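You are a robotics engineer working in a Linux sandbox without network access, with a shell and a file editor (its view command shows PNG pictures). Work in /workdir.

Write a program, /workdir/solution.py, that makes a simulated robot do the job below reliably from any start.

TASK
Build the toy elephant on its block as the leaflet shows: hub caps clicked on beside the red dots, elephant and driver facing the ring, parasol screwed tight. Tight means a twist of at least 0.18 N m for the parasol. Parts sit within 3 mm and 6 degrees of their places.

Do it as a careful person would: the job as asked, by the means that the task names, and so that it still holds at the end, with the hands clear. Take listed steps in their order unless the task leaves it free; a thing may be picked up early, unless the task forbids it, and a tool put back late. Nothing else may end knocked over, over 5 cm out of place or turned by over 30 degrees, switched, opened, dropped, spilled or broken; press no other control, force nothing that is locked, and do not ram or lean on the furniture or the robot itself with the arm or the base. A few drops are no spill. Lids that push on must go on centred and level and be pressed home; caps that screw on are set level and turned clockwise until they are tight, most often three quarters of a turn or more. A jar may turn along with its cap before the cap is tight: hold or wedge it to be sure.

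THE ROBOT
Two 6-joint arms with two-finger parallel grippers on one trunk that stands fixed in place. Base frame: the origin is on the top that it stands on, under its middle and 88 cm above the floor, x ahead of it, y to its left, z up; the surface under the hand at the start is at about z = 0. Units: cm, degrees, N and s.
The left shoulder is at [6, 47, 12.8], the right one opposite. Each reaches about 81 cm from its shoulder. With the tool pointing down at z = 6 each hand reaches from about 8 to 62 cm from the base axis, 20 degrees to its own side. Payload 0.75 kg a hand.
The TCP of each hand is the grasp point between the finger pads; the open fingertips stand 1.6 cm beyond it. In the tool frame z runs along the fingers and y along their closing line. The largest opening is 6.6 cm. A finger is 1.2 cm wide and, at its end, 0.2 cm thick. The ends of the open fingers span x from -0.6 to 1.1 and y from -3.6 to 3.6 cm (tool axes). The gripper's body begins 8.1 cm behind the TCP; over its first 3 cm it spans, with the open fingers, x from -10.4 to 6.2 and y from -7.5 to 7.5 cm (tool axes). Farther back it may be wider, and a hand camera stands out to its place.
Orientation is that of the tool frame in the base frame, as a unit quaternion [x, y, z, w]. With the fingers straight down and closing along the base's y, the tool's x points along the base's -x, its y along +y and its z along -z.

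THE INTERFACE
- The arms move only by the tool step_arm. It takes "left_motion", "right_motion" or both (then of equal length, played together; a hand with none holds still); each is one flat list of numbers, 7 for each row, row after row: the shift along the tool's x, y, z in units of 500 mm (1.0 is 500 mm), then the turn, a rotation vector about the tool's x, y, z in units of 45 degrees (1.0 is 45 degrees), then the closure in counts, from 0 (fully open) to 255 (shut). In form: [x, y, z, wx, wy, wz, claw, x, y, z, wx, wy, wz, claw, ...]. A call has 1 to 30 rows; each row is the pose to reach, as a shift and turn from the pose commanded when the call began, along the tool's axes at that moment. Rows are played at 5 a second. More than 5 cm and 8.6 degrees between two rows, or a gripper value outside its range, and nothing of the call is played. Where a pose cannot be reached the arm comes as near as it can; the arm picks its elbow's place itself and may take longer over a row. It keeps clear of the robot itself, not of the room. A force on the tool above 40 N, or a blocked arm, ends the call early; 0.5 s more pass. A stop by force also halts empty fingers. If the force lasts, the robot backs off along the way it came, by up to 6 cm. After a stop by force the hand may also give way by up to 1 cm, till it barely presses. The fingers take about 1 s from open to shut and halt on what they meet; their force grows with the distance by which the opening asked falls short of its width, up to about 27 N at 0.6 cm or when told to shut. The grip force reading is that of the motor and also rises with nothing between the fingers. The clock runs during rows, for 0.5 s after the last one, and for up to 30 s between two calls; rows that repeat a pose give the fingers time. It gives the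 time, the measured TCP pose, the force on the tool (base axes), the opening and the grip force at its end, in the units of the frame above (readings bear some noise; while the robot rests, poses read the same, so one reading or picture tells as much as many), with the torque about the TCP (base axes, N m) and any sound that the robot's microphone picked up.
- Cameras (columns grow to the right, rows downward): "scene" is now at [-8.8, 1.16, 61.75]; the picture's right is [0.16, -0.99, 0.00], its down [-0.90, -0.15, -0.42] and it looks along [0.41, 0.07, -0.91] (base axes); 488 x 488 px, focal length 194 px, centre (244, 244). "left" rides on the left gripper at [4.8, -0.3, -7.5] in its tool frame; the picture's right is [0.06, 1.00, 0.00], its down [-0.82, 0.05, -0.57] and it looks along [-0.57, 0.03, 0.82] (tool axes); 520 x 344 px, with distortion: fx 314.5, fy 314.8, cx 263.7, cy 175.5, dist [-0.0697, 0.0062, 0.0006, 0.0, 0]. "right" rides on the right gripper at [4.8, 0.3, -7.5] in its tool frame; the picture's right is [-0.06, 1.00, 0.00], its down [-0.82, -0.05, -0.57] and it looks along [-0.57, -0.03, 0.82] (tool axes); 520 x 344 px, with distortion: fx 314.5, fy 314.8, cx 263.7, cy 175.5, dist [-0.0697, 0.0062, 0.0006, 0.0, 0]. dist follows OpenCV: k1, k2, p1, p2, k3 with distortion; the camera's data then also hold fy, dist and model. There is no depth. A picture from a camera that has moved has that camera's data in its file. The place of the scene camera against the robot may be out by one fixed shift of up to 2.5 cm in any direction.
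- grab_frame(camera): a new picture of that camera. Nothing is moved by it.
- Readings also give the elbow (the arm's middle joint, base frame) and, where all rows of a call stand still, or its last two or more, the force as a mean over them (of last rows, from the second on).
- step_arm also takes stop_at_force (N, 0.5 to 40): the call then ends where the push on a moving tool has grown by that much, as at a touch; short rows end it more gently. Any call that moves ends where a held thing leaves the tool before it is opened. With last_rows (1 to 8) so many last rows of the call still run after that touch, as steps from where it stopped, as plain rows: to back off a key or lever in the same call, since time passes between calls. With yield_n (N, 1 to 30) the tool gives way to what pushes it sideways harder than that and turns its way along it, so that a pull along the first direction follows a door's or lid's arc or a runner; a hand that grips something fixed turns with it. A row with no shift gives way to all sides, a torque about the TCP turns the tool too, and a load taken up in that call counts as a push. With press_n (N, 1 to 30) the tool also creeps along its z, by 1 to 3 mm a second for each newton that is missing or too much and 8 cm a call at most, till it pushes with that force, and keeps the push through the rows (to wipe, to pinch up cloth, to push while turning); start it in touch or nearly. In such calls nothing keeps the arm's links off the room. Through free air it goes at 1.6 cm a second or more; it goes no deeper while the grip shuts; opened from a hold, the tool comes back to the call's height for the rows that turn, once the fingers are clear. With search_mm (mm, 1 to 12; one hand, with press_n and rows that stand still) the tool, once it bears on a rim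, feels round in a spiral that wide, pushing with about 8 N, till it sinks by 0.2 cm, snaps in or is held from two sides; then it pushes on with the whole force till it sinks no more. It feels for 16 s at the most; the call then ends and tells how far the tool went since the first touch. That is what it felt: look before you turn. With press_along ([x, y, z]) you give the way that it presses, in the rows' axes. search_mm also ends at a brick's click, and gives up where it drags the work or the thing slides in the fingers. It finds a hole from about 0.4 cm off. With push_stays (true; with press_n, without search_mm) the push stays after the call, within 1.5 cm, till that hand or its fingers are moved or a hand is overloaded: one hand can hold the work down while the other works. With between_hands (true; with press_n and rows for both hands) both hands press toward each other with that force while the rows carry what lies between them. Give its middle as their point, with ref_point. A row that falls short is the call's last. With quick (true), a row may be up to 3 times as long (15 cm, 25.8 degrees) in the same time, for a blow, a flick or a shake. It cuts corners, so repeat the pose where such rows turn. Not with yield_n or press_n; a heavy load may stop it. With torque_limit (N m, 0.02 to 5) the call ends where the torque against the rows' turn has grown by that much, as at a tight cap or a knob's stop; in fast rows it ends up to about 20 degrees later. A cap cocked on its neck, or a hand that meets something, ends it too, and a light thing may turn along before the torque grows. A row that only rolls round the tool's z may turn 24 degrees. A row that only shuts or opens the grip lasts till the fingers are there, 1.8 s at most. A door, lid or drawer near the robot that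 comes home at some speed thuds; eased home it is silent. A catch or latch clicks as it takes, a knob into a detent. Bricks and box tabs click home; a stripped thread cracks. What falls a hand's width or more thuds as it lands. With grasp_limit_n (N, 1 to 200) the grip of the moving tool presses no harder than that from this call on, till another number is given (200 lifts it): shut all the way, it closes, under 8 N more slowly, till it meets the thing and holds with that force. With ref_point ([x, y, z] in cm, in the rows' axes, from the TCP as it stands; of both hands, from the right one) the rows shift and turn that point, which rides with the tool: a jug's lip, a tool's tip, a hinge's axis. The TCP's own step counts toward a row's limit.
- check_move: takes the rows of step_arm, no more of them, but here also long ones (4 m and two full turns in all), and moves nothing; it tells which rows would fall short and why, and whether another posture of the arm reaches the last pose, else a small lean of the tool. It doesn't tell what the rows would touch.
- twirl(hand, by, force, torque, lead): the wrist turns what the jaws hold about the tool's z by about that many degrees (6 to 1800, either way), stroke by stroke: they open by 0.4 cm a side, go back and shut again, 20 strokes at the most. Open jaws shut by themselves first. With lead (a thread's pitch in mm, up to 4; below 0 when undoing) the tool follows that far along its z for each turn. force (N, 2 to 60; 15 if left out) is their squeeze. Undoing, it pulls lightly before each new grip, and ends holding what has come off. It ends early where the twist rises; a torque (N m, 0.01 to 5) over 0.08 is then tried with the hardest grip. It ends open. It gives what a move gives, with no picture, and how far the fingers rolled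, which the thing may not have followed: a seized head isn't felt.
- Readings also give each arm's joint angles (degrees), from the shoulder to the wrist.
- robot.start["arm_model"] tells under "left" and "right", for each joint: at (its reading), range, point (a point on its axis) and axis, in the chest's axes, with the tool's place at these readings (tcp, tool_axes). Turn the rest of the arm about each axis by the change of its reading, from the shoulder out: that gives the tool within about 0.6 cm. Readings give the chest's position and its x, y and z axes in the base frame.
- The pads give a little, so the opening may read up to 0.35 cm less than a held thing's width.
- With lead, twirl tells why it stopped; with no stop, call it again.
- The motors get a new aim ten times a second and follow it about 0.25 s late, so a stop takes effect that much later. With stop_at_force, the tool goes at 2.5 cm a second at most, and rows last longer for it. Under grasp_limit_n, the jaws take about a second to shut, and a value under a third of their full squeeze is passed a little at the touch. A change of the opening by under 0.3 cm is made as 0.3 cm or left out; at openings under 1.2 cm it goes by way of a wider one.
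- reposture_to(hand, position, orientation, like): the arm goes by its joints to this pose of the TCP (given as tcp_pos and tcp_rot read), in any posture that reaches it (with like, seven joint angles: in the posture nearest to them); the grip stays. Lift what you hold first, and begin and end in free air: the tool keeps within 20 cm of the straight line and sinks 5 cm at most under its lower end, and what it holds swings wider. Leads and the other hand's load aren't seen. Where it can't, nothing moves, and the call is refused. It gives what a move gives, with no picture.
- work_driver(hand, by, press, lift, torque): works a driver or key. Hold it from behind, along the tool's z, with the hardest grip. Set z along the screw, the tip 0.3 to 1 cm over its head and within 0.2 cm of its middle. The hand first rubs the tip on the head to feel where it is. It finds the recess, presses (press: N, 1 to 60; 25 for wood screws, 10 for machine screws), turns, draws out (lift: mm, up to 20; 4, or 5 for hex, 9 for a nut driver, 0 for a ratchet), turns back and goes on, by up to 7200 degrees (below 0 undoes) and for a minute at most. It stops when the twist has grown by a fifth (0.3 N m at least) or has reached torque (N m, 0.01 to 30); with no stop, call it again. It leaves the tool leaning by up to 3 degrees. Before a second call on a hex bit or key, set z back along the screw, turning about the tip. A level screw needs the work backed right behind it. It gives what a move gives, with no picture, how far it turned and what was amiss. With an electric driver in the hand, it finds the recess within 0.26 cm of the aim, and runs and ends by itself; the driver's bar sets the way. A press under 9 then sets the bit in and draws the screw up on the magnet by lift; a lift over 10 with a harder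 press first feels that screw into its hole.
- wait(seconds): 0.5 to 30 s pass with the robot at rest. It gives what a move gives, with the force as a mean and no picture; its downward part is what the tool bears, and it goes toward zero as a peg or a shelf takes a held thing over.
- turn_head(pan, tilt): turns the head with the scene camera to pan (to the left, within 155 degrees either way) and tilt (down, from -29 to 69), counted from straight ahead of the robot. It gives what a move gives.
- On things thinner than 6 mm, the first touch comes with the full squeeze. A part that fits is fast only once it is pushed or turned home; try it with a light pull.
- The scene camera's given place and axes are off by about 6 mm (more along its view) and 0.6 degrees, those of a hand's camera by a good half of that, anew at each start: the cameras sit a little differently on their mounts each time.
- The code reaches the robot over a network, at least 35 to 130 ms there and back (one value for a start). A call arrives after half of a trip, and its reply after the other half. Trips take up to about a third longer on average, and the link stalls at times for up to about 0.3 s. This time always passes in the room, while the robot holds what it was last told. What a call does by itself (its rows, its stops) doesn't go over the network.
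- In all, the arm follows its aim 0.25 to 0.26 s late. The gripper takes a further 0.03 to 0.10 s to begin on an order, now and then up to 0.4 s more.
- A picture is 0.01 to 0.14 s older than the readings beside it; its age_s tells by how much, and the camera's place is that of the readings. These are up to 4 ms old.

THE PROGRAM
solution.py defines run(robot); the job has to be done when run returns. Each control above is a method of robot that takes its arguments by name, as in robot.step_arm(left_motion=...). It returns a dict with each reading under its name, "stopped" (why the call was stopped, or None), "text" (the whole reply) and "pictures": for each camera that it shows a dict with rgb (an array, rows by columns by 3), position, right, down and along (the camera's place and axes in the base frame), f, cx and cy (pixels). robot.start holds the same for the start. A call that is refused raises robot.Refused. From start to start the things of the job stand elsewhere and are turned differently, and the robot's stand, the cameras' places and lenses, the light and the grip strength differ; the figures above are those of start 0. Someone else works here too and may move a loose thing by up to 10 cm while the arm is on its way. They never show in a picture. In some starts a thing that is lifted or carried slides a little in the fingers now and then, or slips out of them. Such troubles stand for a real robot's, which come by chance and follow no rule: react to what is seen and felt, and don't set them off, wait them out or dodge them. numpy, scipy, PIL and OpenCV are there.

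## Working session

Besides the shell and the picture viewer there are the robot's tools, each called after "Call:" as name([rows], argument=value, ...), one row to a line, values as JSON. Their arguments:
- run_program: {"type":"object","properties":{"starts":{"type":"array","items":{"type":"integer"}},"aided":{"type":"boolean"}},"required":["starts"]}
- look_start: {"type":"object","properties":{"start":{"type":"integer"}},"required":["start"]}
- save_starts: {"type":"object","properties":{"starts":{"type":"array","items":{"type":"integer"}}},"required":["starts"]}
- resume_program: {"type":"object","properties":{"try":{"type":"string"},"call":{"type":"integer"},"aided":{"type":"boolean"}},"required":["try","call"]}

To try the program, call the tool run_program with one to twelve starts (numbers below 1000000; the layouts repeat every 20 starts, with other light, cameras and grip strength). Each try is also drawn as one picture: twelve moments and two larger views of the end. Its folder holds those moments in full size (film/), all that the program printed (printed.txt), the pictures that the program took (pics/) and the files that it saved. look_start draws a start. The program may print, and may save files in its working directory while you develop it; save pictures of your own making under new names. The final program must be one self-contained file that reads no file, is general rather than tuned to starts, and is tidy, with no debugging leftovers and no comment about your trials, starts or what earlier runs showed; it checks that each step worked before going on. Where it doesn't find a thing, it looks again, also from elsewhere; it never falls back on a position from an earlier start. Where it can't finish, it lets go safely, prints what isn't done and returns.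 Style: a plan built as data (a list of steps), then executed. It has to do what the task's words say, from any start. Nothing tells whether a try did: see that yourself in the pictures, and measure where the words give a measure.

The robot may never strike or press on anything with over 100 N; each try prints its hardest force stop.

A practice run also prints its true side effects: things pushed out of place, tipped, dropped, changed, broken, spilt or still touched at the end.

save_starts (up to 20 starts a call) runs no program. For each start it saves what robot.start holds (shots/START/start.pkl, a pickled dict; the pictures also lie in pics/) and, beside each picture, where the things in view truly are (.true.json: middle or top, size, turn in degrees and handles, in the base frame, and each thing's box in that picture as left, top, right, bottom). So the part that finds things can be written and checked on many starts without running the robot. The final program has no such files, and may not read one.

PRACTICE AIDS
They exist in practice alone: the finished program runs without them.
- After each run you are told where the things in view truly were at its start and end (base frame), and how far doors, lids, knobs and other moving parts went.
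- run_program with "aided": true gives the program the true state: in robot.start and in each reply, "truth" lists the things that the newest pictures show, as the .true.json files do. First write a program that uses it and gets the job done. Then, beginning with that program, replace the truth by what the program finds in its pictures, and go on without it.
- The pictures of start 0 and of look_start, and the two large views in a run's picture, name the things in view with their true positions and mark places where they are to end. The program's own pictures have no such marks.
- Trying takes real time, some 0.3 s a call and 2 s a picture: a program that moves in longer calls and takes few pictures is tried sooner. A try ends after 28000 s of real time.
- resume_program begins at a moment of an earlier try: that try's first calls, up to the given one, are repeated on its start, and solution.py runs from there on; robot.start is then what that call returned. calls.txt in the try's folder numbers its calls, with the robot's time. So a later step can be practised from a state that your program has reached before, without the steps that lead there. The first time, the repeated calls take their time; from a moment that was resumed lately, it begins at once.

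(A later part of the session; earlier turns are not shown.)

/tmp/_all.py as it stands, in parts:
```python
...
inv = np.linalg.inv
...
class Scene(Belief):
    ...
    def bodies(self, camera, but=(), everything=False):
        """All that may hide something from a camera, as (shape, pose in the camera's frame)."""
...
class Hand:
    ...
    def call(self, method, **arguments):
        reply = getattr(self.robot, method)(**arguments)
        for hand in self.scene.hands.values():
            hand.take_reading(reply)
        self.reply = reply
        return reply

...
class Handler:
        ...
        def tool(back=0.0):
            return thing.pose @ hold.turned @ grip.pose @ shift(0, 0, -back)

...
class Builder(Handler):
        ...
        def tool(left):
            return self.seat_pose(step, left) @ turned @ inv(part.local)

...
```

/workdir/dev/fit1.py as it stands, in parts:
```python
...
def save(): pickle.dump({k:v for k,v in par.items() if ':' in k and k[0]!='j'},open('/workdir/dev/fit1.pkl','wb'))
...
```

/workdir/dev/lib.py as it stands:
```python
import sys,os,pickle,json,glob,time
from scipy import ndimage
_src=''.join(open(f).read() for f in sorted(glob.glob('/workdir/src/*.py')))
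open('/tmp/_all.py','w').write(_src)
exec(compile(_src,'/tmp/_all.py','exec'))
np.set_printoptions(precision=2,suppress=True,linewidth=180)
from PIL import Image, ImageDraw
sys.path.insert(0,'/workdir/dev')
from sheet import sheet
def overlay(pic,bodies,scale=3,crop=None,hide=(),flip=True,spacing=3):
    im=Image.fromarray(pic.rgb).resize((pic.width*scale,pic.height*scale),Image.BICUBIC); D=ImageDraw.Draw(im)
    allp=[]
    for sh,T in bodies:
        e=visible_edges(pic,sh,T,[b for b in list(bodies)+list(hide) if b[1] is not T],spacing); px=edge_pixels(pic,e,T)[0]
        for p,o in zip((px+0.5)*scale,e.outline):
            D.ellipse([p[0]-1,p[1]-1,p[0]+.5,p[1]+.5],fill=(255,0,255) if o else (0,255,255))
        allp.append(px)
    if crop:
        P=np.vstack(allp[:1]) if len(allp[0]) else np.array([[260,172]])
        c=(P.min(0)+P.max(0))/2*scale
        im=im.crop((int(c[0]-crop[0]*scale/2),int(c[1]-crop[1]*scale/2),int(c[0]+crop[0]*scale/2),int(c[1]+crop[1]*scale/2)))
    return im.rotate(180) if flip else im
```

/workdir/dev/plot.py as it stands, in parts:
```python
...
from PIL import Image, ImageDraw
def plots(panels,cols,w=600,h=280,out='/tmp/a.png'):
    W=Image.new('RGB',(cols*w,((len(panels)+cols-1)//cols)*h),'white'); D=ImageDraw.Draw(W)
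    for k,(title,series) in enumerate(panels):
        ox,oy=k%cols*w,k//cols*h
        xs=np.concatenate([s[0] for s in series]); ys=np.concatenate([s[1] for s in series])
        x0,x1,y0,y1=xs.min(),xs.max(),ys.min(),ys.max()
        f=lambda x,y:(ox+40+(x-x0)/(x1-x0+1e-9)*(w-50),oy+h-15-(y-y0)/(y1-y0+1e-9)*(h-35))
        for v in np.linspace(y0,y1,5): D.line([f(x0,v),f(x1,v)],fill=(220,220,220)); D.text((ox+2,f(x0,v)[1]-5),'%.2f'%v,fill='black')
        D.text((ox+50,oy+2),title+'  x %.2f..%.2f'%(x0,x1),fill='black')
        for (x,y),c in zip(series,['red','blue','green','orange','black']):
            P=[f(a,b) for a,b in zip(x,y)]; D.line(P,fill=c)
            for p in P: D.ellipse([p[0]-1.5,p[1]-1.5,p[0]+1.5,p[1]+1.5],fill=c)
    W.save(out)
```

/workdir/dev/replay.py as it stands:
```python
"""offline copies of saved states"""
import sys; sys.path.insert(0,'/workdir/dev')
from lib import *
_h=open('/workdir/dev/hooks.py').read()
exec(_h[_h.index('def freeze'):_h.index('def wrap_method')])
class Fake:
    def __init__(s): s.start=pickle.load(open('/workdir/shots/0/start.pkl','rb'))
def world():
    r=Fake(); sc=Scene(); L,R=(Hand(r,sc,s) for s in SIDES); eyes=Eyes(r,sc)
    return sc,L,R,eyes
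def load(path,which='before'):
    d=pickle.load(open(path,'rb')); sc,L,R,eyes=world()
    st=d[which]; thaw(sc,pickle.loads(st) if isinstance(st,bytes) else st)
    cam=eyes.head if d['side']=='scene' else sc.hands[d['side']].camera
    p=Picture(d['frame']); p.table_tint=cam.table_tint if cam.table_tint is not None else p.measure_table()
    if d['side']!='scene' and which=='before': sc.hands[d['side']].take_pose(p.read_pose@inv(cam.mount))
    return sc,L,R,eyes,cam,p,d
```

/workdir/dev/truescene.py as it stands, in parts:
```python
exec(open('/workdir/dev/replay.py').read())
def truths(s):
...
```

```bash
cd /workdir && tail -32 runs/014_start0/log.txt | cut -c1-230; echo; grep -v "^\[[0-9 ]*\] move" runs/014_start3/log.txt | sed -n '12,200p' | cut -c1-200
```

```text
[18 53] look left cart:0.70/205 block:0.62/198 rack:0.00/2? seat:0.56/269 driver:0.49/25 parasol:0.00/0? rear_wheel:0.71/47 front_wheel:0.00/0? rear_cap:0.58/19? front_cap:0.00/0? cpu 0.1
[19 55] move left rows/pace 0.3 err [ 0.01  0.04 -0.07] at [19.7  12.9   4.37] F [ 3.1 -0.5  0.2] op 6.60
[20 55] look left cart:0.68/198 block:0.67/196 rack:0.00/4? seat:0.58/288 driver:0.00/5? rear_wheel:0.79/20? front_wheel:0.00/0? rear_cap:0.00/0? front_cap:0.00/0? cpu 0.1
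[21 57] grip left 6.60 -> 6.6 0.0
[22 59] move left rows/pace 0.2 err [0.05 0.07 0.03] at [18.83 11.86  2.78] F [-1.1  0.2 -0.7] op 6.60
[23 59] look left cart:0.72/163 block:0.58/158 rack:0.80/37 seat:0.56/314 rear_wheel:0.00/0? front_wheel:0.00/0? rear_cap:0.00/0? front_cap:0.00/0? cpu 0.1
[24 61] grip left 0.00 -> 3.98 26.8
[25 64] move left rows/pace 0.25 err [ 0.01  0.07 -0.19] at [18.86 11.9   6.59] F [-0.1 -1.1 -3. ] op 3.98
[26 64] look left cart:0.76/127 block:0.69/263 rack:0.00/4? seat:0.54/308 rear_wheel:0.71/27 front_wheel:0.00/0? rear_cap:0.00/0? front_cap:0.00/0? cpu 0.1
[27 67] REPLY step_arm stopped in row 10 (left hand): the held thing left the tool; the commanded pose is now the measured one {'stopped in row 10 (left hand)': 'the held thing left the tool; the commanded pose is now the measured
[28 68] move left rows/pace 0.75 err [ 3.55 -0.59  0.16] at [ 9.91 11.41  5.95] F [-0.2  1.5 -1.1] op 0.00
[28 68] TROUBLE the left hand was stopped on its way
[28 68] Traceback (most recent call last):
  File "solution.py", line 1977, in run
    b.fit(PLAN[k]); print(PLAN[k].part, np.round(b.misfit(PLAN[k]), 2), 'call', DEV.calls)
    ~~~~~^^^^^^^^^
  File "solution.py", line 1853, in fit
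    self.clear_way(step)
    ~~~~~~~~~~~~~~^^^^^^
  File "solution.py", line 1790, in clear_way
    self.relay(thing, self.place_costs(self.steps[thing.name]))
    ~~~~~~~~~~^^^^^^^^^^^^^^^^^^^^^^^^^^^^^^^^^^^^^^^^^^^^^^^^^
  File "solution.py", line 1798, in relay
    self.put_down(self.pick(part, hold), pose)
    ~~~~~~~~~~~~~^^^^^^^^^^^^^^^^^^^^^^^^^^^^^
  File "solution.py", line 1680, in put_down
    hand.travel_to(hand.joints_to(shift(0, 0, 3) @ pose @ inv(thing.local)))
    ~~~~~~~~~~~~~~^^^^^^^^^^^^^^^^^^^^^^^^^^^^^^^^^^^^^^^^^^^^^^^^^^^^^^^^^^
  File "solution.py", line 1330, in travel_to
    raise Trouble(f"the {self.side} hand was stopped on its way")
<run_path>.Trouble: the left hand was stopped on its way


[11 28] look right rack:0.70/124 cart:0.69/196 holder:0.82/175 block:0.78/157 driver:0.63/135 front_wheel:0.00/4? front_cap:0.65/24? cpu 0.1
[15 42] look left seat:0.61/184 cpu 0.1
[17 48] look left rest:0.76/293 elephant:0.57/432 cart:0.76/118 rear_axle:0.64/164 block:0.70/51 driver:0.00/0? cpu 0.1
[19 54] look left saddle:0.67/255 cpu 0.1
[19 54] STATE 0
[19 54] PICK rest left cost 0.0 lean 0 z [ 0.  0. -1.]
[22 62] look left rest:0.70/585 front_axle:0.72/108 cart:0.72/183 rear_axle:0.78/49 block:0.63/142 cpu 0.1
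[24 64] look left rest:0.69/664 front_axle:0.70/141 rear_axle:0.77/48 cart:0.66/50 block:0.67/132 cpu 0.1
[25 66] grip left 6.60 -> 6.61 0.0
[27 68] look left rest:0.63/638 front_axle:0.67/158 rear_axle:0.00/10? block:0.68/100 cpu 0.1
[28 70] grip left 0.00 -> 1.76 22.0
[31 76] grip left 6.60 -> 6.55 0.1
[33 79] look left rest:0.70/629 front_axle:0.70/99 rear_axle:0.78/50 cart:0.71/147 block:0.68/198 cpu 0.1
[33 79] PICK front axle left cost 2.4 lean -100 z [-0.   -0.17 -0.99]
[35 82] look left rest:0.77/530 front_axle:0.53/387 elephant:0.64/22? rear_axle:0.52/249 cart:0.71/219 rack:0.69/156 block:0.70/182 front_wheel:0.52/23? rear_wheel:0.00/7? driver:0.00/0? cpu 0.2
[37 84] look left rest:0.76/564 front_axle:0.53/446 elephant:0.45/12? rear_axle:0.53/227 cart:0.70/101 rack:0.79/98 block:0.66/189 cpu 0.1
[38 86] grip left 6.60 -> 6.55 0.0
[40 88] look left rest:0.77/512 front_axle:0.53/553 rear_axle:0.58/137 block:0.69/120 cpu 0.1
[41 90] grip left 0.00 -> 4.7 22.1
[43 93] look left rest:0.69/178 front_axle:0.57/551 elephant:0.61/144 rear_axle:0.51/315 cart:0.69/166 rack:0.67/159 block:0.67/156 front_wheel:0.45/24? rear_wheel:0.00/8? driver:0.00/0? cpu 0.2
[45 97] look left rest:0.67/437 elephant:0.58/173 front_axle:0.60/551 cart:0.70/297 block:0.68/142 rack:0.62/99 driver:0.65/25 cpu 0.2
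[45 97]     tip [0.1  9.04 1.45] sd [0.03 0.04 0.03] rot [ 0.08 -0.11  0.07]
[47 100] look left rest:0.68/413 rear_axle:0.72/63 elephant:0.74/107 front_axle:0.58/551 cart:0.70/240 block:0.66/192 holder:0.77/43 driver:0.00/10? cpu 0.1
[47 100]     tip [0.1  9.09 0.02] sd [0.02 0.04 0.03] rot [ 0.09 -0.22  0.11]
[52 108] look left rest:0.67/372 elephant:0.76/84 cart:0.72/229 front_axle:0.56/551 block:0.63/184 holder:0.79/40 driver:0.00/10? cpu 0.1
[52 108]     tip [-0.03  8.67 -0.19] sd [0.02 0.04 0.03] rot [ 0.23 -0.09  0.22]
[54 110] look left cart:0.70/251 front_axle:0.57/545 block:0.63/161 holder:0.79/45 driver:0.60/15? cpu 0.1
[54 110]     tip [ 0.    7.84 -0.14] sd [0.03 0.06 0.03] rot [ 0.45 -0.13  0.01]
[56 114] look left cart:0.71/324 front_axle:0.56/496 block:0.38/98 rack:0.54/117 holder:0.79/79 driver:0.68/37 cpu 0.1
[56 114]     tip [ 0.03  3.59 -0.02] sd [0.03 0.05 0.04] rot [ 0.42 -0.08  0.55]
[58 118] look left cart:0.68/434 front_axle:0.49/477 block:0.64/233 rack:0.50/136 holder:0.81/74 driver:0.68/81 cpu 0.2
[58 118]     tip [ 0.08  0.08 -0.17] sd [0.03 0.03 0.04] rot [ 0.62 -0.14  0.44]
[60 121] grip left 5.90 -> 5.89 0.0
[62 124] look left cart:0.70/389 front_axle:0.49/315 block:0.65/218 rack:0.50/219 holder:0.79/89 front_wheel:0.57/162 rear_wheel:0.00/0? driver:0.65/99 front_cap:0.69/66 cpu 0.2
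[62 124]     tip [-0.02  0.17  0.31] sd [0.05 0.04 0.07] rot [-2.28 -0.3  -0.02]
[62 124] STATE 1
[62 124] PICK elephant left cost 0.4 lean 10 z [ 0.01 -0.18 -0.98]
[65 135] grip left 6.60 -> 6.59 0.0
[66 135] look left elephant:0.58/247 rest:0.52/337 rear_axle:0.62/121 saddle:0.59/236 cpu 0.1
[68 138] look left elephant:0.56/247 rest:0.57/333 rear_axle:0.62/116 saddle:0.53/197 cpu 0.1
[69 139] grip left 6.60 -> 6.59 0.1
[71 142] look left elephant:0.54/269 rest:0.64/305 rear_axle:0.63/128 cpu 0.1
[73 146] grip left 0.00 -> 4.91 21.5
[75 148] look left elephant:0.48/292 rest:0.63/209 rear_axle:0.67/62 saddle:0.58/136 cpu 0.2
[77 155] look left elephant:0.49/293 cart:0.64/105 rest:0.64/262 front_axle:0.62/134 block:0.86/16? cpu 0.2
[82 164] grip left 6.60 -> 6.61 0.0
[84 168] look left elephant:0.62/266 cart:0.66/178 rest:0.58/388 front_axle:0.64/119 block:0.68/50 rear_axle:0.00/9? cpu 0.1
[84 168] PICK rear axle left cost 0.0 lean -120 z [-0.15 -0.5  -0.86]
[86 174] look left rest:0.66/357 rear_axle:0.56/411 cart:0.68/200 elephant:0.61/69 block:0.69/127 front_axle:0.63/178 cpu 0.1
[89 179] look left rest:0.66/384 rear_axle:0.53/459 cart:0.71/196 elephant:0.67/74 block:0.69/135 front_axle:0.64/187 cpu 0.1
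[90 180] grip left 6.60 -> 6.61 0.0
[92 183] look left rest:0.65/319 rear_axle:0.59/544 cart:0.61/194 elephant:0.60/80 block:0.70/135 front_axle:0.65/204 front_wheel:0.52/90 cpu 0.1
[93 185] grip left 0.00 -> 4.7 21.3
[95 188] look left rest:0.58/315 rear_axle:0.61/552 cart:0.69/219 elephant:0.00/8? block:0.66/86 front_axle:0.63/128 cpu 0.1
[97 191] look left rear_axle:0.62/550 cart:0.75/137 block:0.58/84 elephant:0.59/230 front_axle:0.76/14? rack:0.00/4? driver:0.00/6? front_wheel:0.00/0? rear_wheel:0.00/0? front_cap:0.00/0? cpu 0.1
[97 191]     tip [0.2  9.24 1.43] sd [0.03 0.05 0.04] rot [ 0.21 -0.04  0.28]
[102 200] look left rear_axle:0.63/552 cart:0.70/187 block:0.61/121 elephant:0.62/186 front_axle:0.00/0? rack:0.00/0? driver:0.00/2? front_wheel:0.00/0? rear_wheel:0.00/0? front_cap:0.00/0? cpu 0.1
[102 200]     tip [ 0.    9.04 -0.04] sd [0.03 0.05 0.03] rot [-0.07 -0.11  0.02]
[104 202] look left rear_axle:0.64/550 cart:0.73/191 block:0.62/111 elephant:0.64/194 front_axle:0.00/0? rack:0.00/0? driver:0.00/1? front_wheel:0.00/0? rear_wheel:0.00/0? front_cap:0.00/0? cpu 0.1
[104 202]     tip [-0.    8.59  0.02] sd [0.03 0.05 0.03] rot [ 0.09 -0.02  0.16]
[106 204] look left cart:0.72/183 rear_axle:0.64/548 block:0.57/102 elephant:0.65/196 front_axle:0.71/26 rack:0.00/5? driver:0.00/0? front_wheel:0.00/0? rear_wheel:0.00/0? front_cap:0.00/0? cpu 0.1
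[106 204]     tip [-0.05  7.64  0.  ] sd [0.03 0.07 0.03] rot [-0.2 -0.4  0. ]
[108 208] look left cart:0.67/192 rear_axle:0.60/534 block:0.56/140 front_axle:0.65/265 rack:0.00/0? holder:0.82/58 driver:0.00/5? front_wheel:0.00/0? rear_wheel:0.00/0? front_cap:0.00/0? rear_cap:0.0
[108 208]     tip [-0.04  3.54  0.04] sd [0.04 0.05 0.03] rot [-0.19  0.23  0.35]
[110 212] look left cart:0.65/293 rear_axle:0.55/517 block:0.51/231 front_axle:0.53/196 rack:0.00/1? holder:0.80/74 driver:0.68/13? front_wheel:0.00/0? rear_wheel:0.53/52 front_cap:0.00/0? rear_cap:0.
[110 212]     tip [ 0.02 -0.02 -0.05] sd [0.04 0.04 0.04] rot [ 0.11 -0.24  0.39]
[112 215] grip left 6.60 -> 6.55 0.0
[114 218] look left cart:0.64/292 rear_axle:0.60/355 block:0.54/190 front_axle:0.57/170 rack:0.45/54 holder:0.81/78 driver:0.69/42 front_wheel:0.00/0? rear_wheel:0.58/51 front_cap:0.00/0? rear_cap:0.0
[114 218]     tip [ 0.01 -0.05 -0.15] sd [0.06 0.05 0.07] rot [ 0.52 -0.3   0.25]
[114 218] STATE 2
[114 218] PICK front wheel right cost 0.2 lean 60 z [-0.45  0.37 -0.81]
[117 230] look right rack:0.56/317 cart:0.66/72 elephant:0.62/471 block:0.45/19? front_axle:0.00/11? rest:0.69/96 front_wheel:0.65/297 rear_wheel:0.67/266 seat:0.45/56 cpu 0.2
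[119 233] look right rack:0.59/288 cart:0.72/49 elephant:0.60/489 front_axle:0.00/11? rest:0.66/75 front_wheel:0.64/352 rear_wheel:0.64/310 seat:0.58/84 cpu 0.2
[120 234] grip right 6.60 -> 6.61 0.1
[122 237] look right rack:0.30/317! cart:0.69/27 elephant:0.63/449 front_wheel:0.62/415 front_axle:0.00/4? rest:0.59/114 rear_wheel:0.56/271 saddle:0.48/13? seat:0.70/86 cpu 0.2
[125 247] grip right 0.00 -> 5.58 21.4
[125 247] TROUBLE the fingers missed the front wheel
[125 247] Traceback (most recent call last):
  File "solution.py", line 1977, in run
    b.fit(PLAN[k]); print(PLAN[k].part, np.round(b.misfit(PLAN[k]), 2), 'call', DEV.calls)
    ~~~~~^^^^^^^^^
  File "solution.py", line 1854, in fit
    hand = self.fetch(step)
  File "solution.py", line 1809, in fetch
    return self.pick(part, hold)
           ~~~~~~~~~^^^^^^^^^^^^
  File "solution.py", line 1655, in pick
    hand = self.grasp(thing, hold)
  File "solution.py", line 1910, in g
    r = f(self, *a, **k)
  File "solution.py", line 1645, in grasp
    raise Trouble(f"the fingers missed the {thing.name}")
<run_path>.Trouble: the fingers missed the front wheel
```

View /workdir/runs/014_start3/film.png

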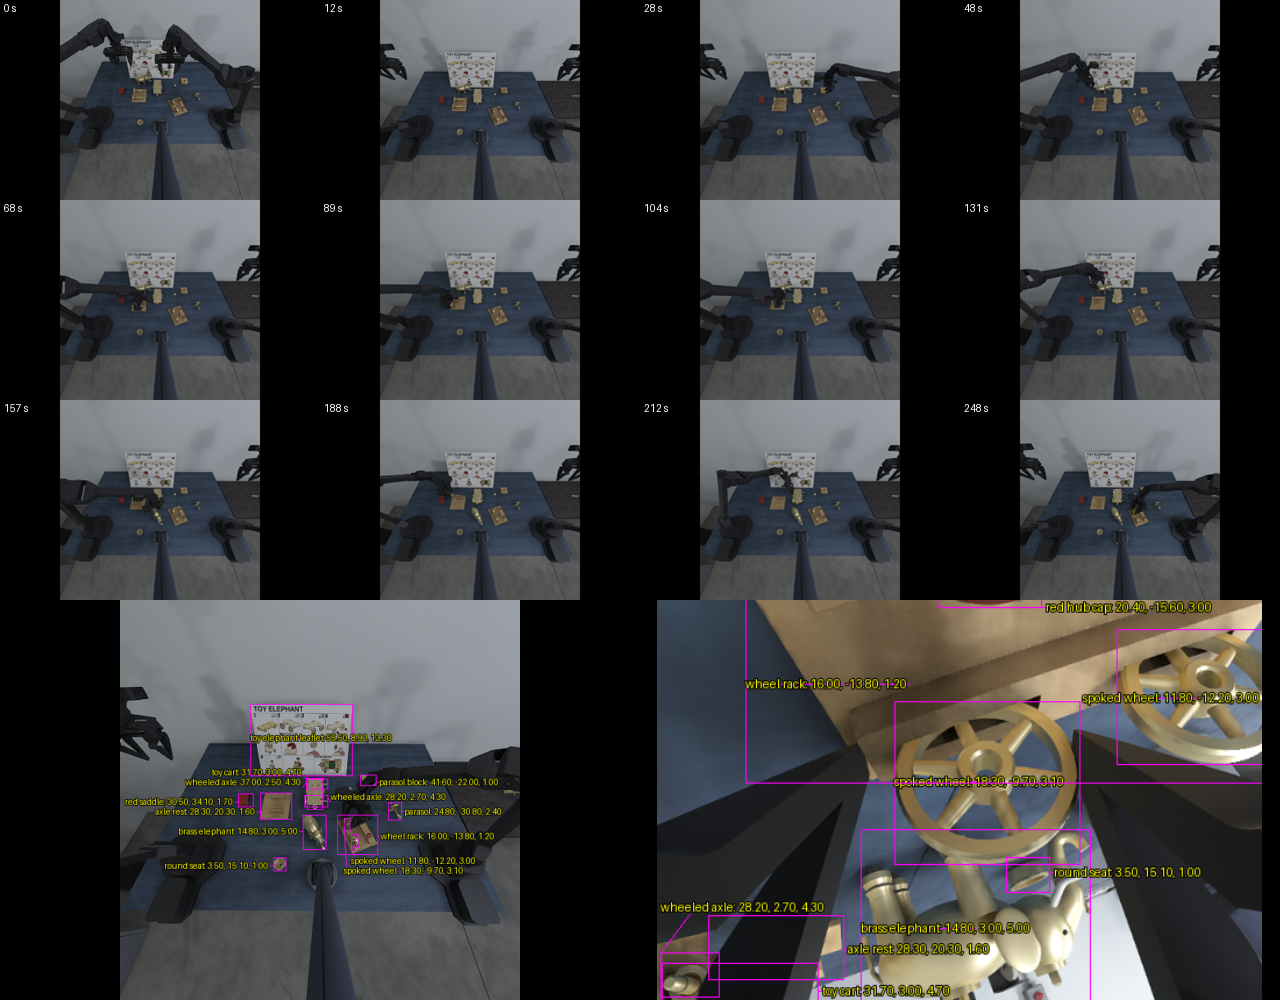

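```bash
cd /workdir && cat > dev/show.py <<'E'
"""show.py run call[,call..] [things] : the looks with the fitted models drawn over them"""
exec(open('/workdir/dev/replay.py').read())
run=sys.argv[1]; calls=sys.argv[2].split(','); names=sys.argv[3].replace('_',' ').split(',') if len(sys.argv)>3 and sys.argv[3]!='-' else None
scale=int(sys.argv[4]) if len(sys.argv)>4 else 2
crop=tuple(map(int,sys.argv[5].split(','))) if len(sys.argv)>5 else None
ims=[]
for c in calls:
    sc,L,R,eyes,cam,p,d=load(f'/workdir/runs/{run}/looks/{c}.pkl','after')
    view=inv(cam.pose)
    allb=sc.bodies(cam)
    if names==['none']: bodies=[]; 
    elif names: bodies=[b for n in names for b in allb if (n=='fingers' and b[0] is sc.hands[d['side']].fingers and np.allclose(b[1],view@sc.hands[d['side']].tool.pose)) or (n!='fingers' and b[0] is sc[n].shape and np.allclose(b[1],view@sc[n].pose))]
    else: bodies=allb
    im=overlay(p,bodies,scale,crop,[b for b in allb if all(b is not x for x in bodies)]) if bodies else Image.fromarray(p.rgb).resize((p.width*scale,p.height*scale),Image.BICUBIC).rotate(180)
    ImageDraw.Draw(im).text((4,4),c,fill=(255,255,0)); ims.append(im)
cols=max(1,min(len(ims),2100//ims[0].width)); rows=-(-len(ims)//cols)
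S=Image.new('RGB',(cols*ims[0].width,rows*ims[0].height))
for k,im in enumerate(ims): S.paste(im,(k%cols*ims[0].width,k//cols*ims[0].height))
S.save('/tmp/a.png')
E
python3 dev/show.py 014_start3 119,122 - 2; grep "^\[\(11[5-9]\|12[0-9]\) " runs/014_start3/log.txt | grep move | cut -c1-200; cp /tmp/a.png /tmp/b.png;  python3 dev/show.py 014_start0 23,26 - 2; grep PICK runs/014_start0/log.txt
```

```text
[115 225] move left rows/pace 1.0 err [-0.55 -0.06  0.59] at [27.99 46.77 30.84] F [0.9 1.  3.4] op 6.59
[116 230] move right rows/pace 1.0 err [-0.   -0.18 -0.24] at [ 21.54 -11.87   6.83] F [-1.1 -0.9 -1.8] op 6.61
[118 233] move right rows/pace 0.3 err [-0.13  0.06 -0.14] at [ 20.31 -10.95   5.56] F [-0.5 -0.9 -0.8] op 6.61
[121 237] move right rows/pace 0.2 err [0.16 0.05 0.06] at [ 19.66 -10.13   3.99] F [ 3.1  1.4 -1.3] op 6.61
[123 239] move right rows/pace 0.2 err [ 0.1   0.03 -0.16] at [ 19.59 -10.19   3.77] F [ 7.4  8.  -0.3] op 6.61
[124 241] move right rows/pace 0.2 err [-0.04  0.01 -0.1 ] at [ 19.45 -10.21   3.83] F [ 0.2 -0.8 -3.5] op 6.61
[16 47] PICK seat left cost 1.2 lean -40 z [-0.42 -0.49 -0.77]
```

View /tmp/b.png

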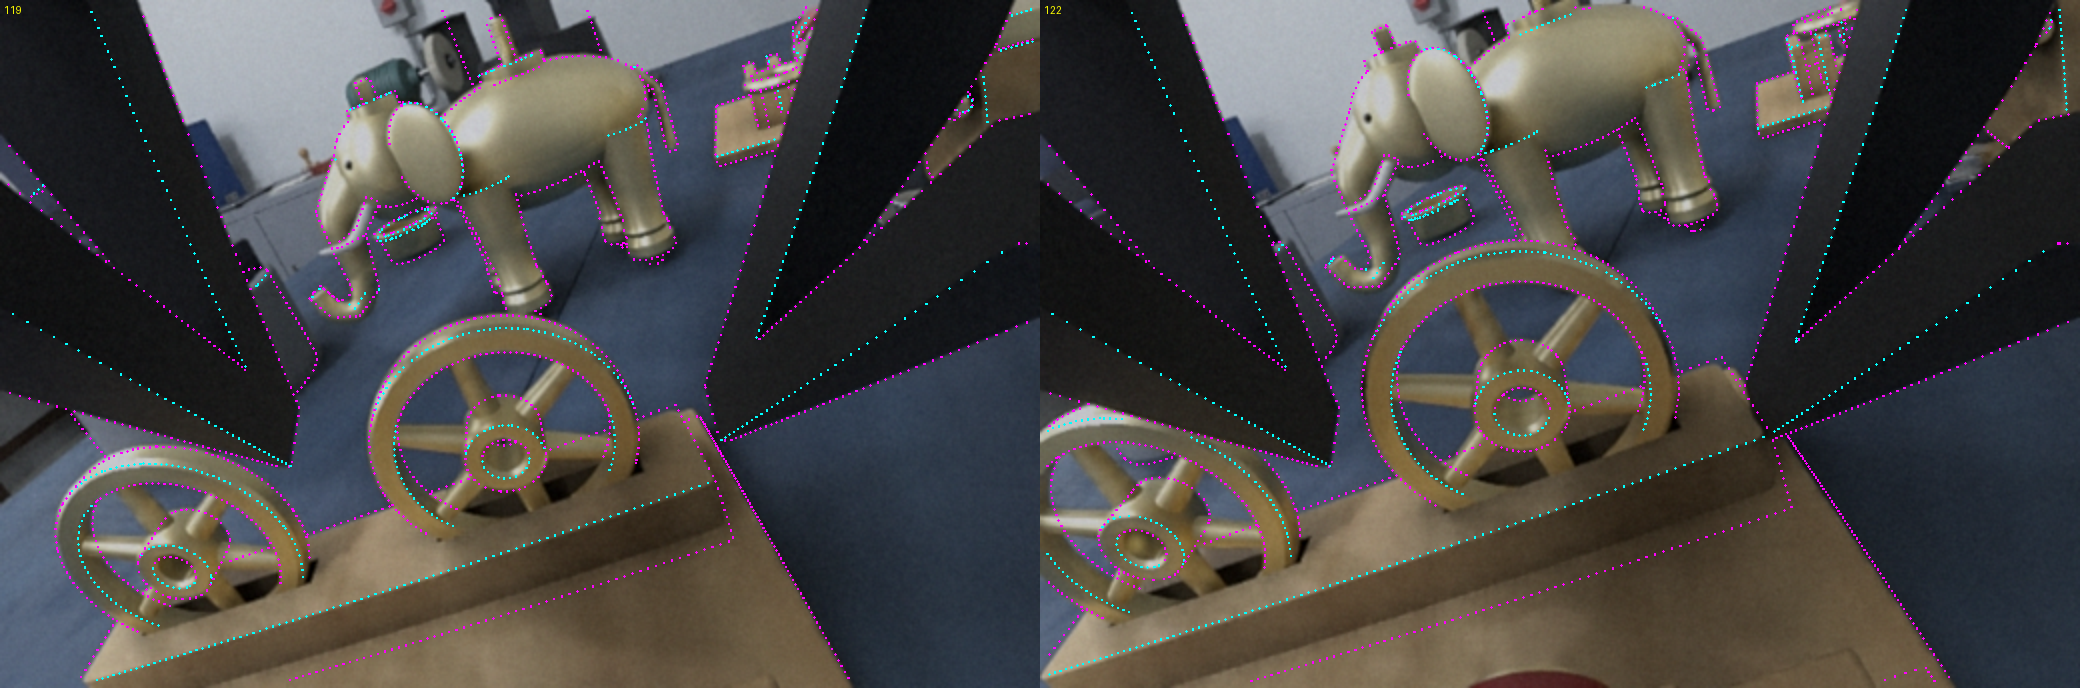

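View /tmp/a.png

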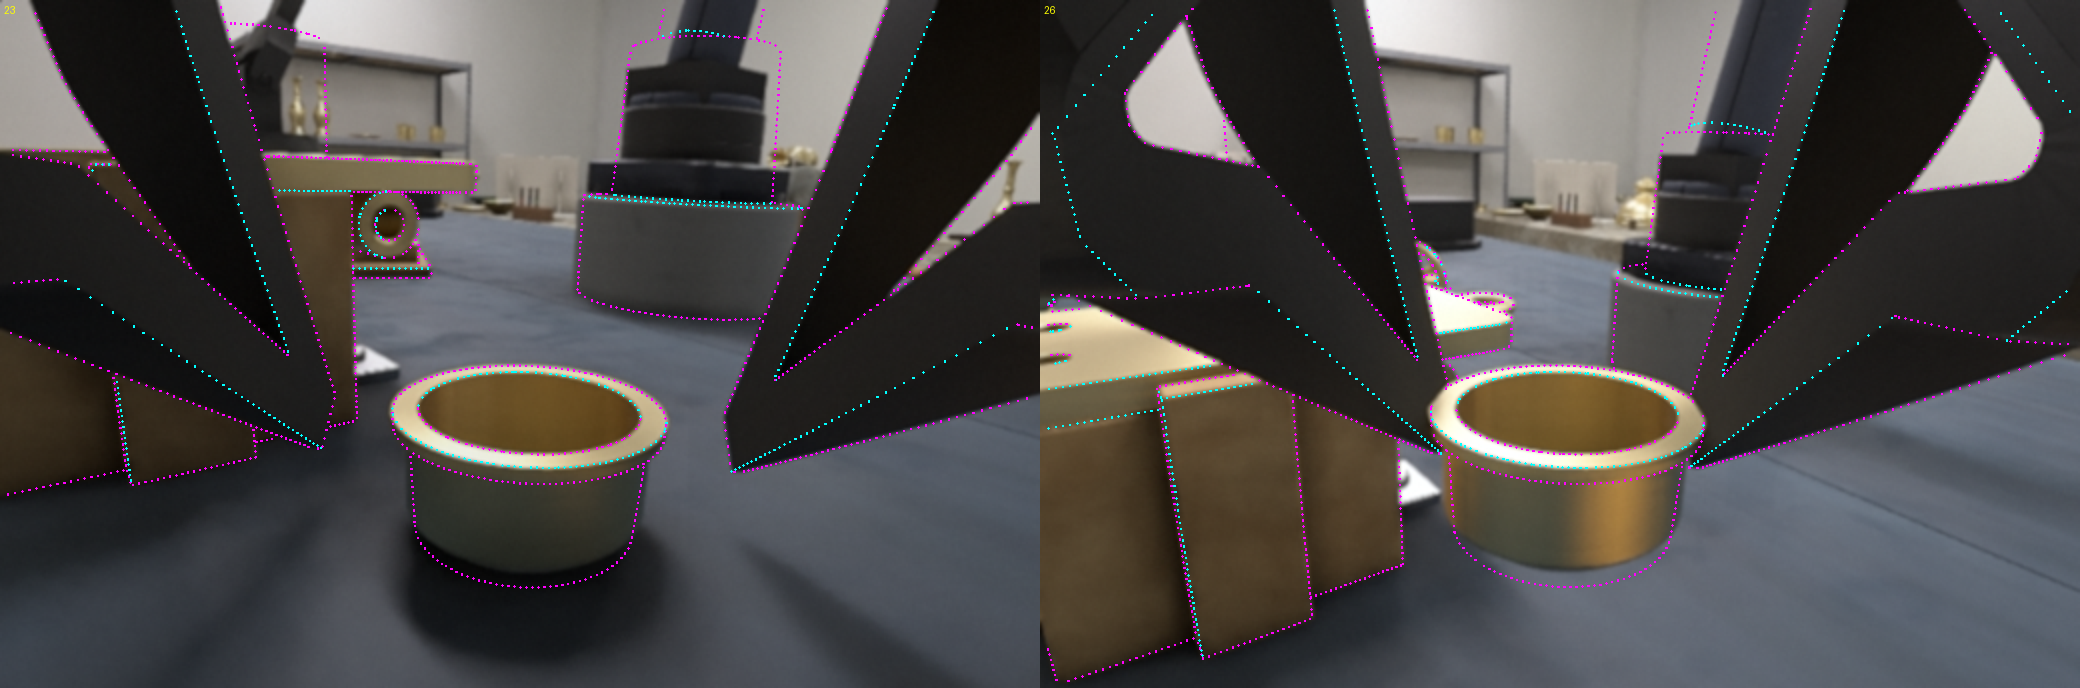

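```bash
cd /workdir && cat dev/tune.py; python3 dev/show.py 014_start3 117,62,11 rack,front_wheel,rear_wheel,front_cap,rear_cap 2; python3 - <<'E'
import json
for t in json.load(open('/workdir/shots/0/pics/000_scene.true.json'))['things']: print({k:v for k,v in t.items() if k!='box'})
E
```

```text
"""fit the float literals of the shape functions in src/c_models.py to calibrated pictures"""
from gba import *
import re,ast
SRC='/workdir/src/c_models.py'
LIT=re.compile(r'(?<![\w.])(?<!weight=)\d+\.\d+')
par=Par(); CODE={}
def tunable(name,sig=0.2):
    text=open(SRC).read(); m=re.search(r'def %s_solids\(\):\n.*?\n\n\n'%name,text,re.S); body=m.group(0); CODE[name]=body
    def sub(k):
        v=float(k.group(0)); key=f'{name}_{v}'
        if key not in par: par.add(sig*(20 if v>20 else 1),**{key:v})
        return f'p["{key}"]'
    d={}; exec(LIT.sub(sub,body).replace('():','(p):',1),globals(),d); return d[name+'_solids']
def writeback(names):
    text=open(SRC).read()
    for name in names:
        used={}
        def sub(k):
            key=f'{name}_{float(k.group(0))}'
            if key not in used:
                v=round(abs(par[key]),2)
                while v in used.values(): v=round(v+0.001,3)
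                used[key]=v
                if par[key]<0: print('negative',key,par[key])
            return repr(float(used[key]))
        text=text.replace(CODE[name],LIT.sub(sub,CODE[name]))
    open(SRC,'w').write(text)
def report(name): print(name,' '.join(f'{k.split("_")[1]}>{par[k]:.2f}' for k in par if k.startswith(name+'_')))
NOM={h:nudge(np.array([4.77,0.29*s,-7.46,0,0,0])) for h,s in(('left',-1),('right',1))}
def prep(p,key):
    """key names the start; gives the picture a function for its true pose"""
    h=p.cam; k=key+h
    if k+'m:0' not in par:
        par.addpose(k+'m',[.2,.2,.35],.22); par.addpose(k+'o',1.0,2.5); prep.nom[k]=inv(toolpose(p.state,h))@p.read_pose
    M=prep.nom[k]; p.q=joints_for(h,p.read_pose@inv(M)); j=f'j{id(p)}'; par.addpose(j,.02,.07)
    p.mount=lambda r:M@r.pose(k+'m')
    p.campose=lambda r:tool_pose(h,p.q+[r[f'{k}o:{i}'] for i in range(6)])@r.pose(j)@p.mount(r)
    p.fingers=Shape(*finger_solids(p.state[h+'_opening'])); p.key=k
prep.nom={}
{'name': 'wheeled axle', 'centre': [12.8, 26.4, 3.0], 'size': [4.8, 4.8, 9.4], 'yaw': 66.0, 'tilt': 90, 'foot_top_z': [0.6, 5.4]}
{'name': 'spoked wheel', 'centre': [10.3, -12.8, 3.0], 'size': [4.8, 4.8, 1.0], 'yaw': -25.0, 'tilt': 90, 'foot_top_z': [0.5, 5.5]}
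{'name': 'wheeled axle', 'centre': [19.0, 23.6, 3.0], 'size': [4.8, 4.8, 9.4], 'yaw': 66.0, 'tilt': 90, 'foot_top_z': [0.6, 5.4]}
{'name': 'spoked wheel', 'centre': [16.4, -15.7, 3.0], 'size': [4.8, 4.8, 1.0], 'yaw': -25.0, 'tilt': 90, 'foot_top_z': [0.5, 5.5]}
{'name': 'brass elephant', 'centre': [33.0, 19.8, 5.0], 'size': [5.6, 14.9, 9.9], 'yaw': -12.0, 'tilt': 0, 'foot_top_z': [0.0, 9.9]}
{'name': 'red saddle', 'centre': [20.0, 43.8, 1.7], 'size': [5.6, 4.0, 3.4], 'yaw': -163.0, 'tilt': 0, 'foot_top_z': [0.0, 3.5]}
{'name': 'round seat', 'centre': [18.6, 11.6, 1.0], 'size': [4.1, 4.1, 2.0], 'yaw': 6.0, 'tilt': 0, 'foot_top_z': [0.0, 2.0]}
{'name': 'elephant driver', 'centre': [27.0, -4.2, 2.0], 'size': [2.0, 2.4, 4.0], 'yaw': 125.0, 'tilt': 0, 'foot_top_z': [0.0, 3.9]}
{'name': 'parasol', 'centre': [28.5, -26.8, 3.0], 'size': [4.7, 4.7, 7.5], 'yaw': -165.0, 'tilt': 141, 'foot_top_z': [-1.8, 7.9]}
{'name': 'toy cart', 'centre': [21.7, 3.0, 4.7], 'size': [6.4, 15.7, 2.1], 'yaw': -90.0, 'tilt': 0, 'foot_top_z': [3.6, 5.7]}
{'name': 'toy elephant leaflet', 'centre': [48.7, 3.6, 13.3], 'size': [42.0, 19.3, 26.5], 'yaw': -90.0, 'tilt': 0, 'foot_top_z': [0.0, 26.5]}
{'name': 'axle rest', 'centre': [16.0, 25.2, 1.6], 'size': [12.0, 13.0, 3.2], 'yaw': -114.0, 'tilt': 0, 'foot_top_z': [0.0, 3.2]}
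{'name': 'parasol block', 'centre': [36.8, -24.2, 1.0], 'size': [6.0, 6.0, 2.0], 'yaw': -119.0, 'tilt': 0, 'foot_top_z': [0.0, 2.0]}
{'name': 'wheel rack', 'centre': [12.2, -17.0, 1.2], 'size': [11.0, 14.0, 2.4], 'yaw': -115.0, 'tilt': 0, 'foot_top_z': [0.0, 2.5]}
```

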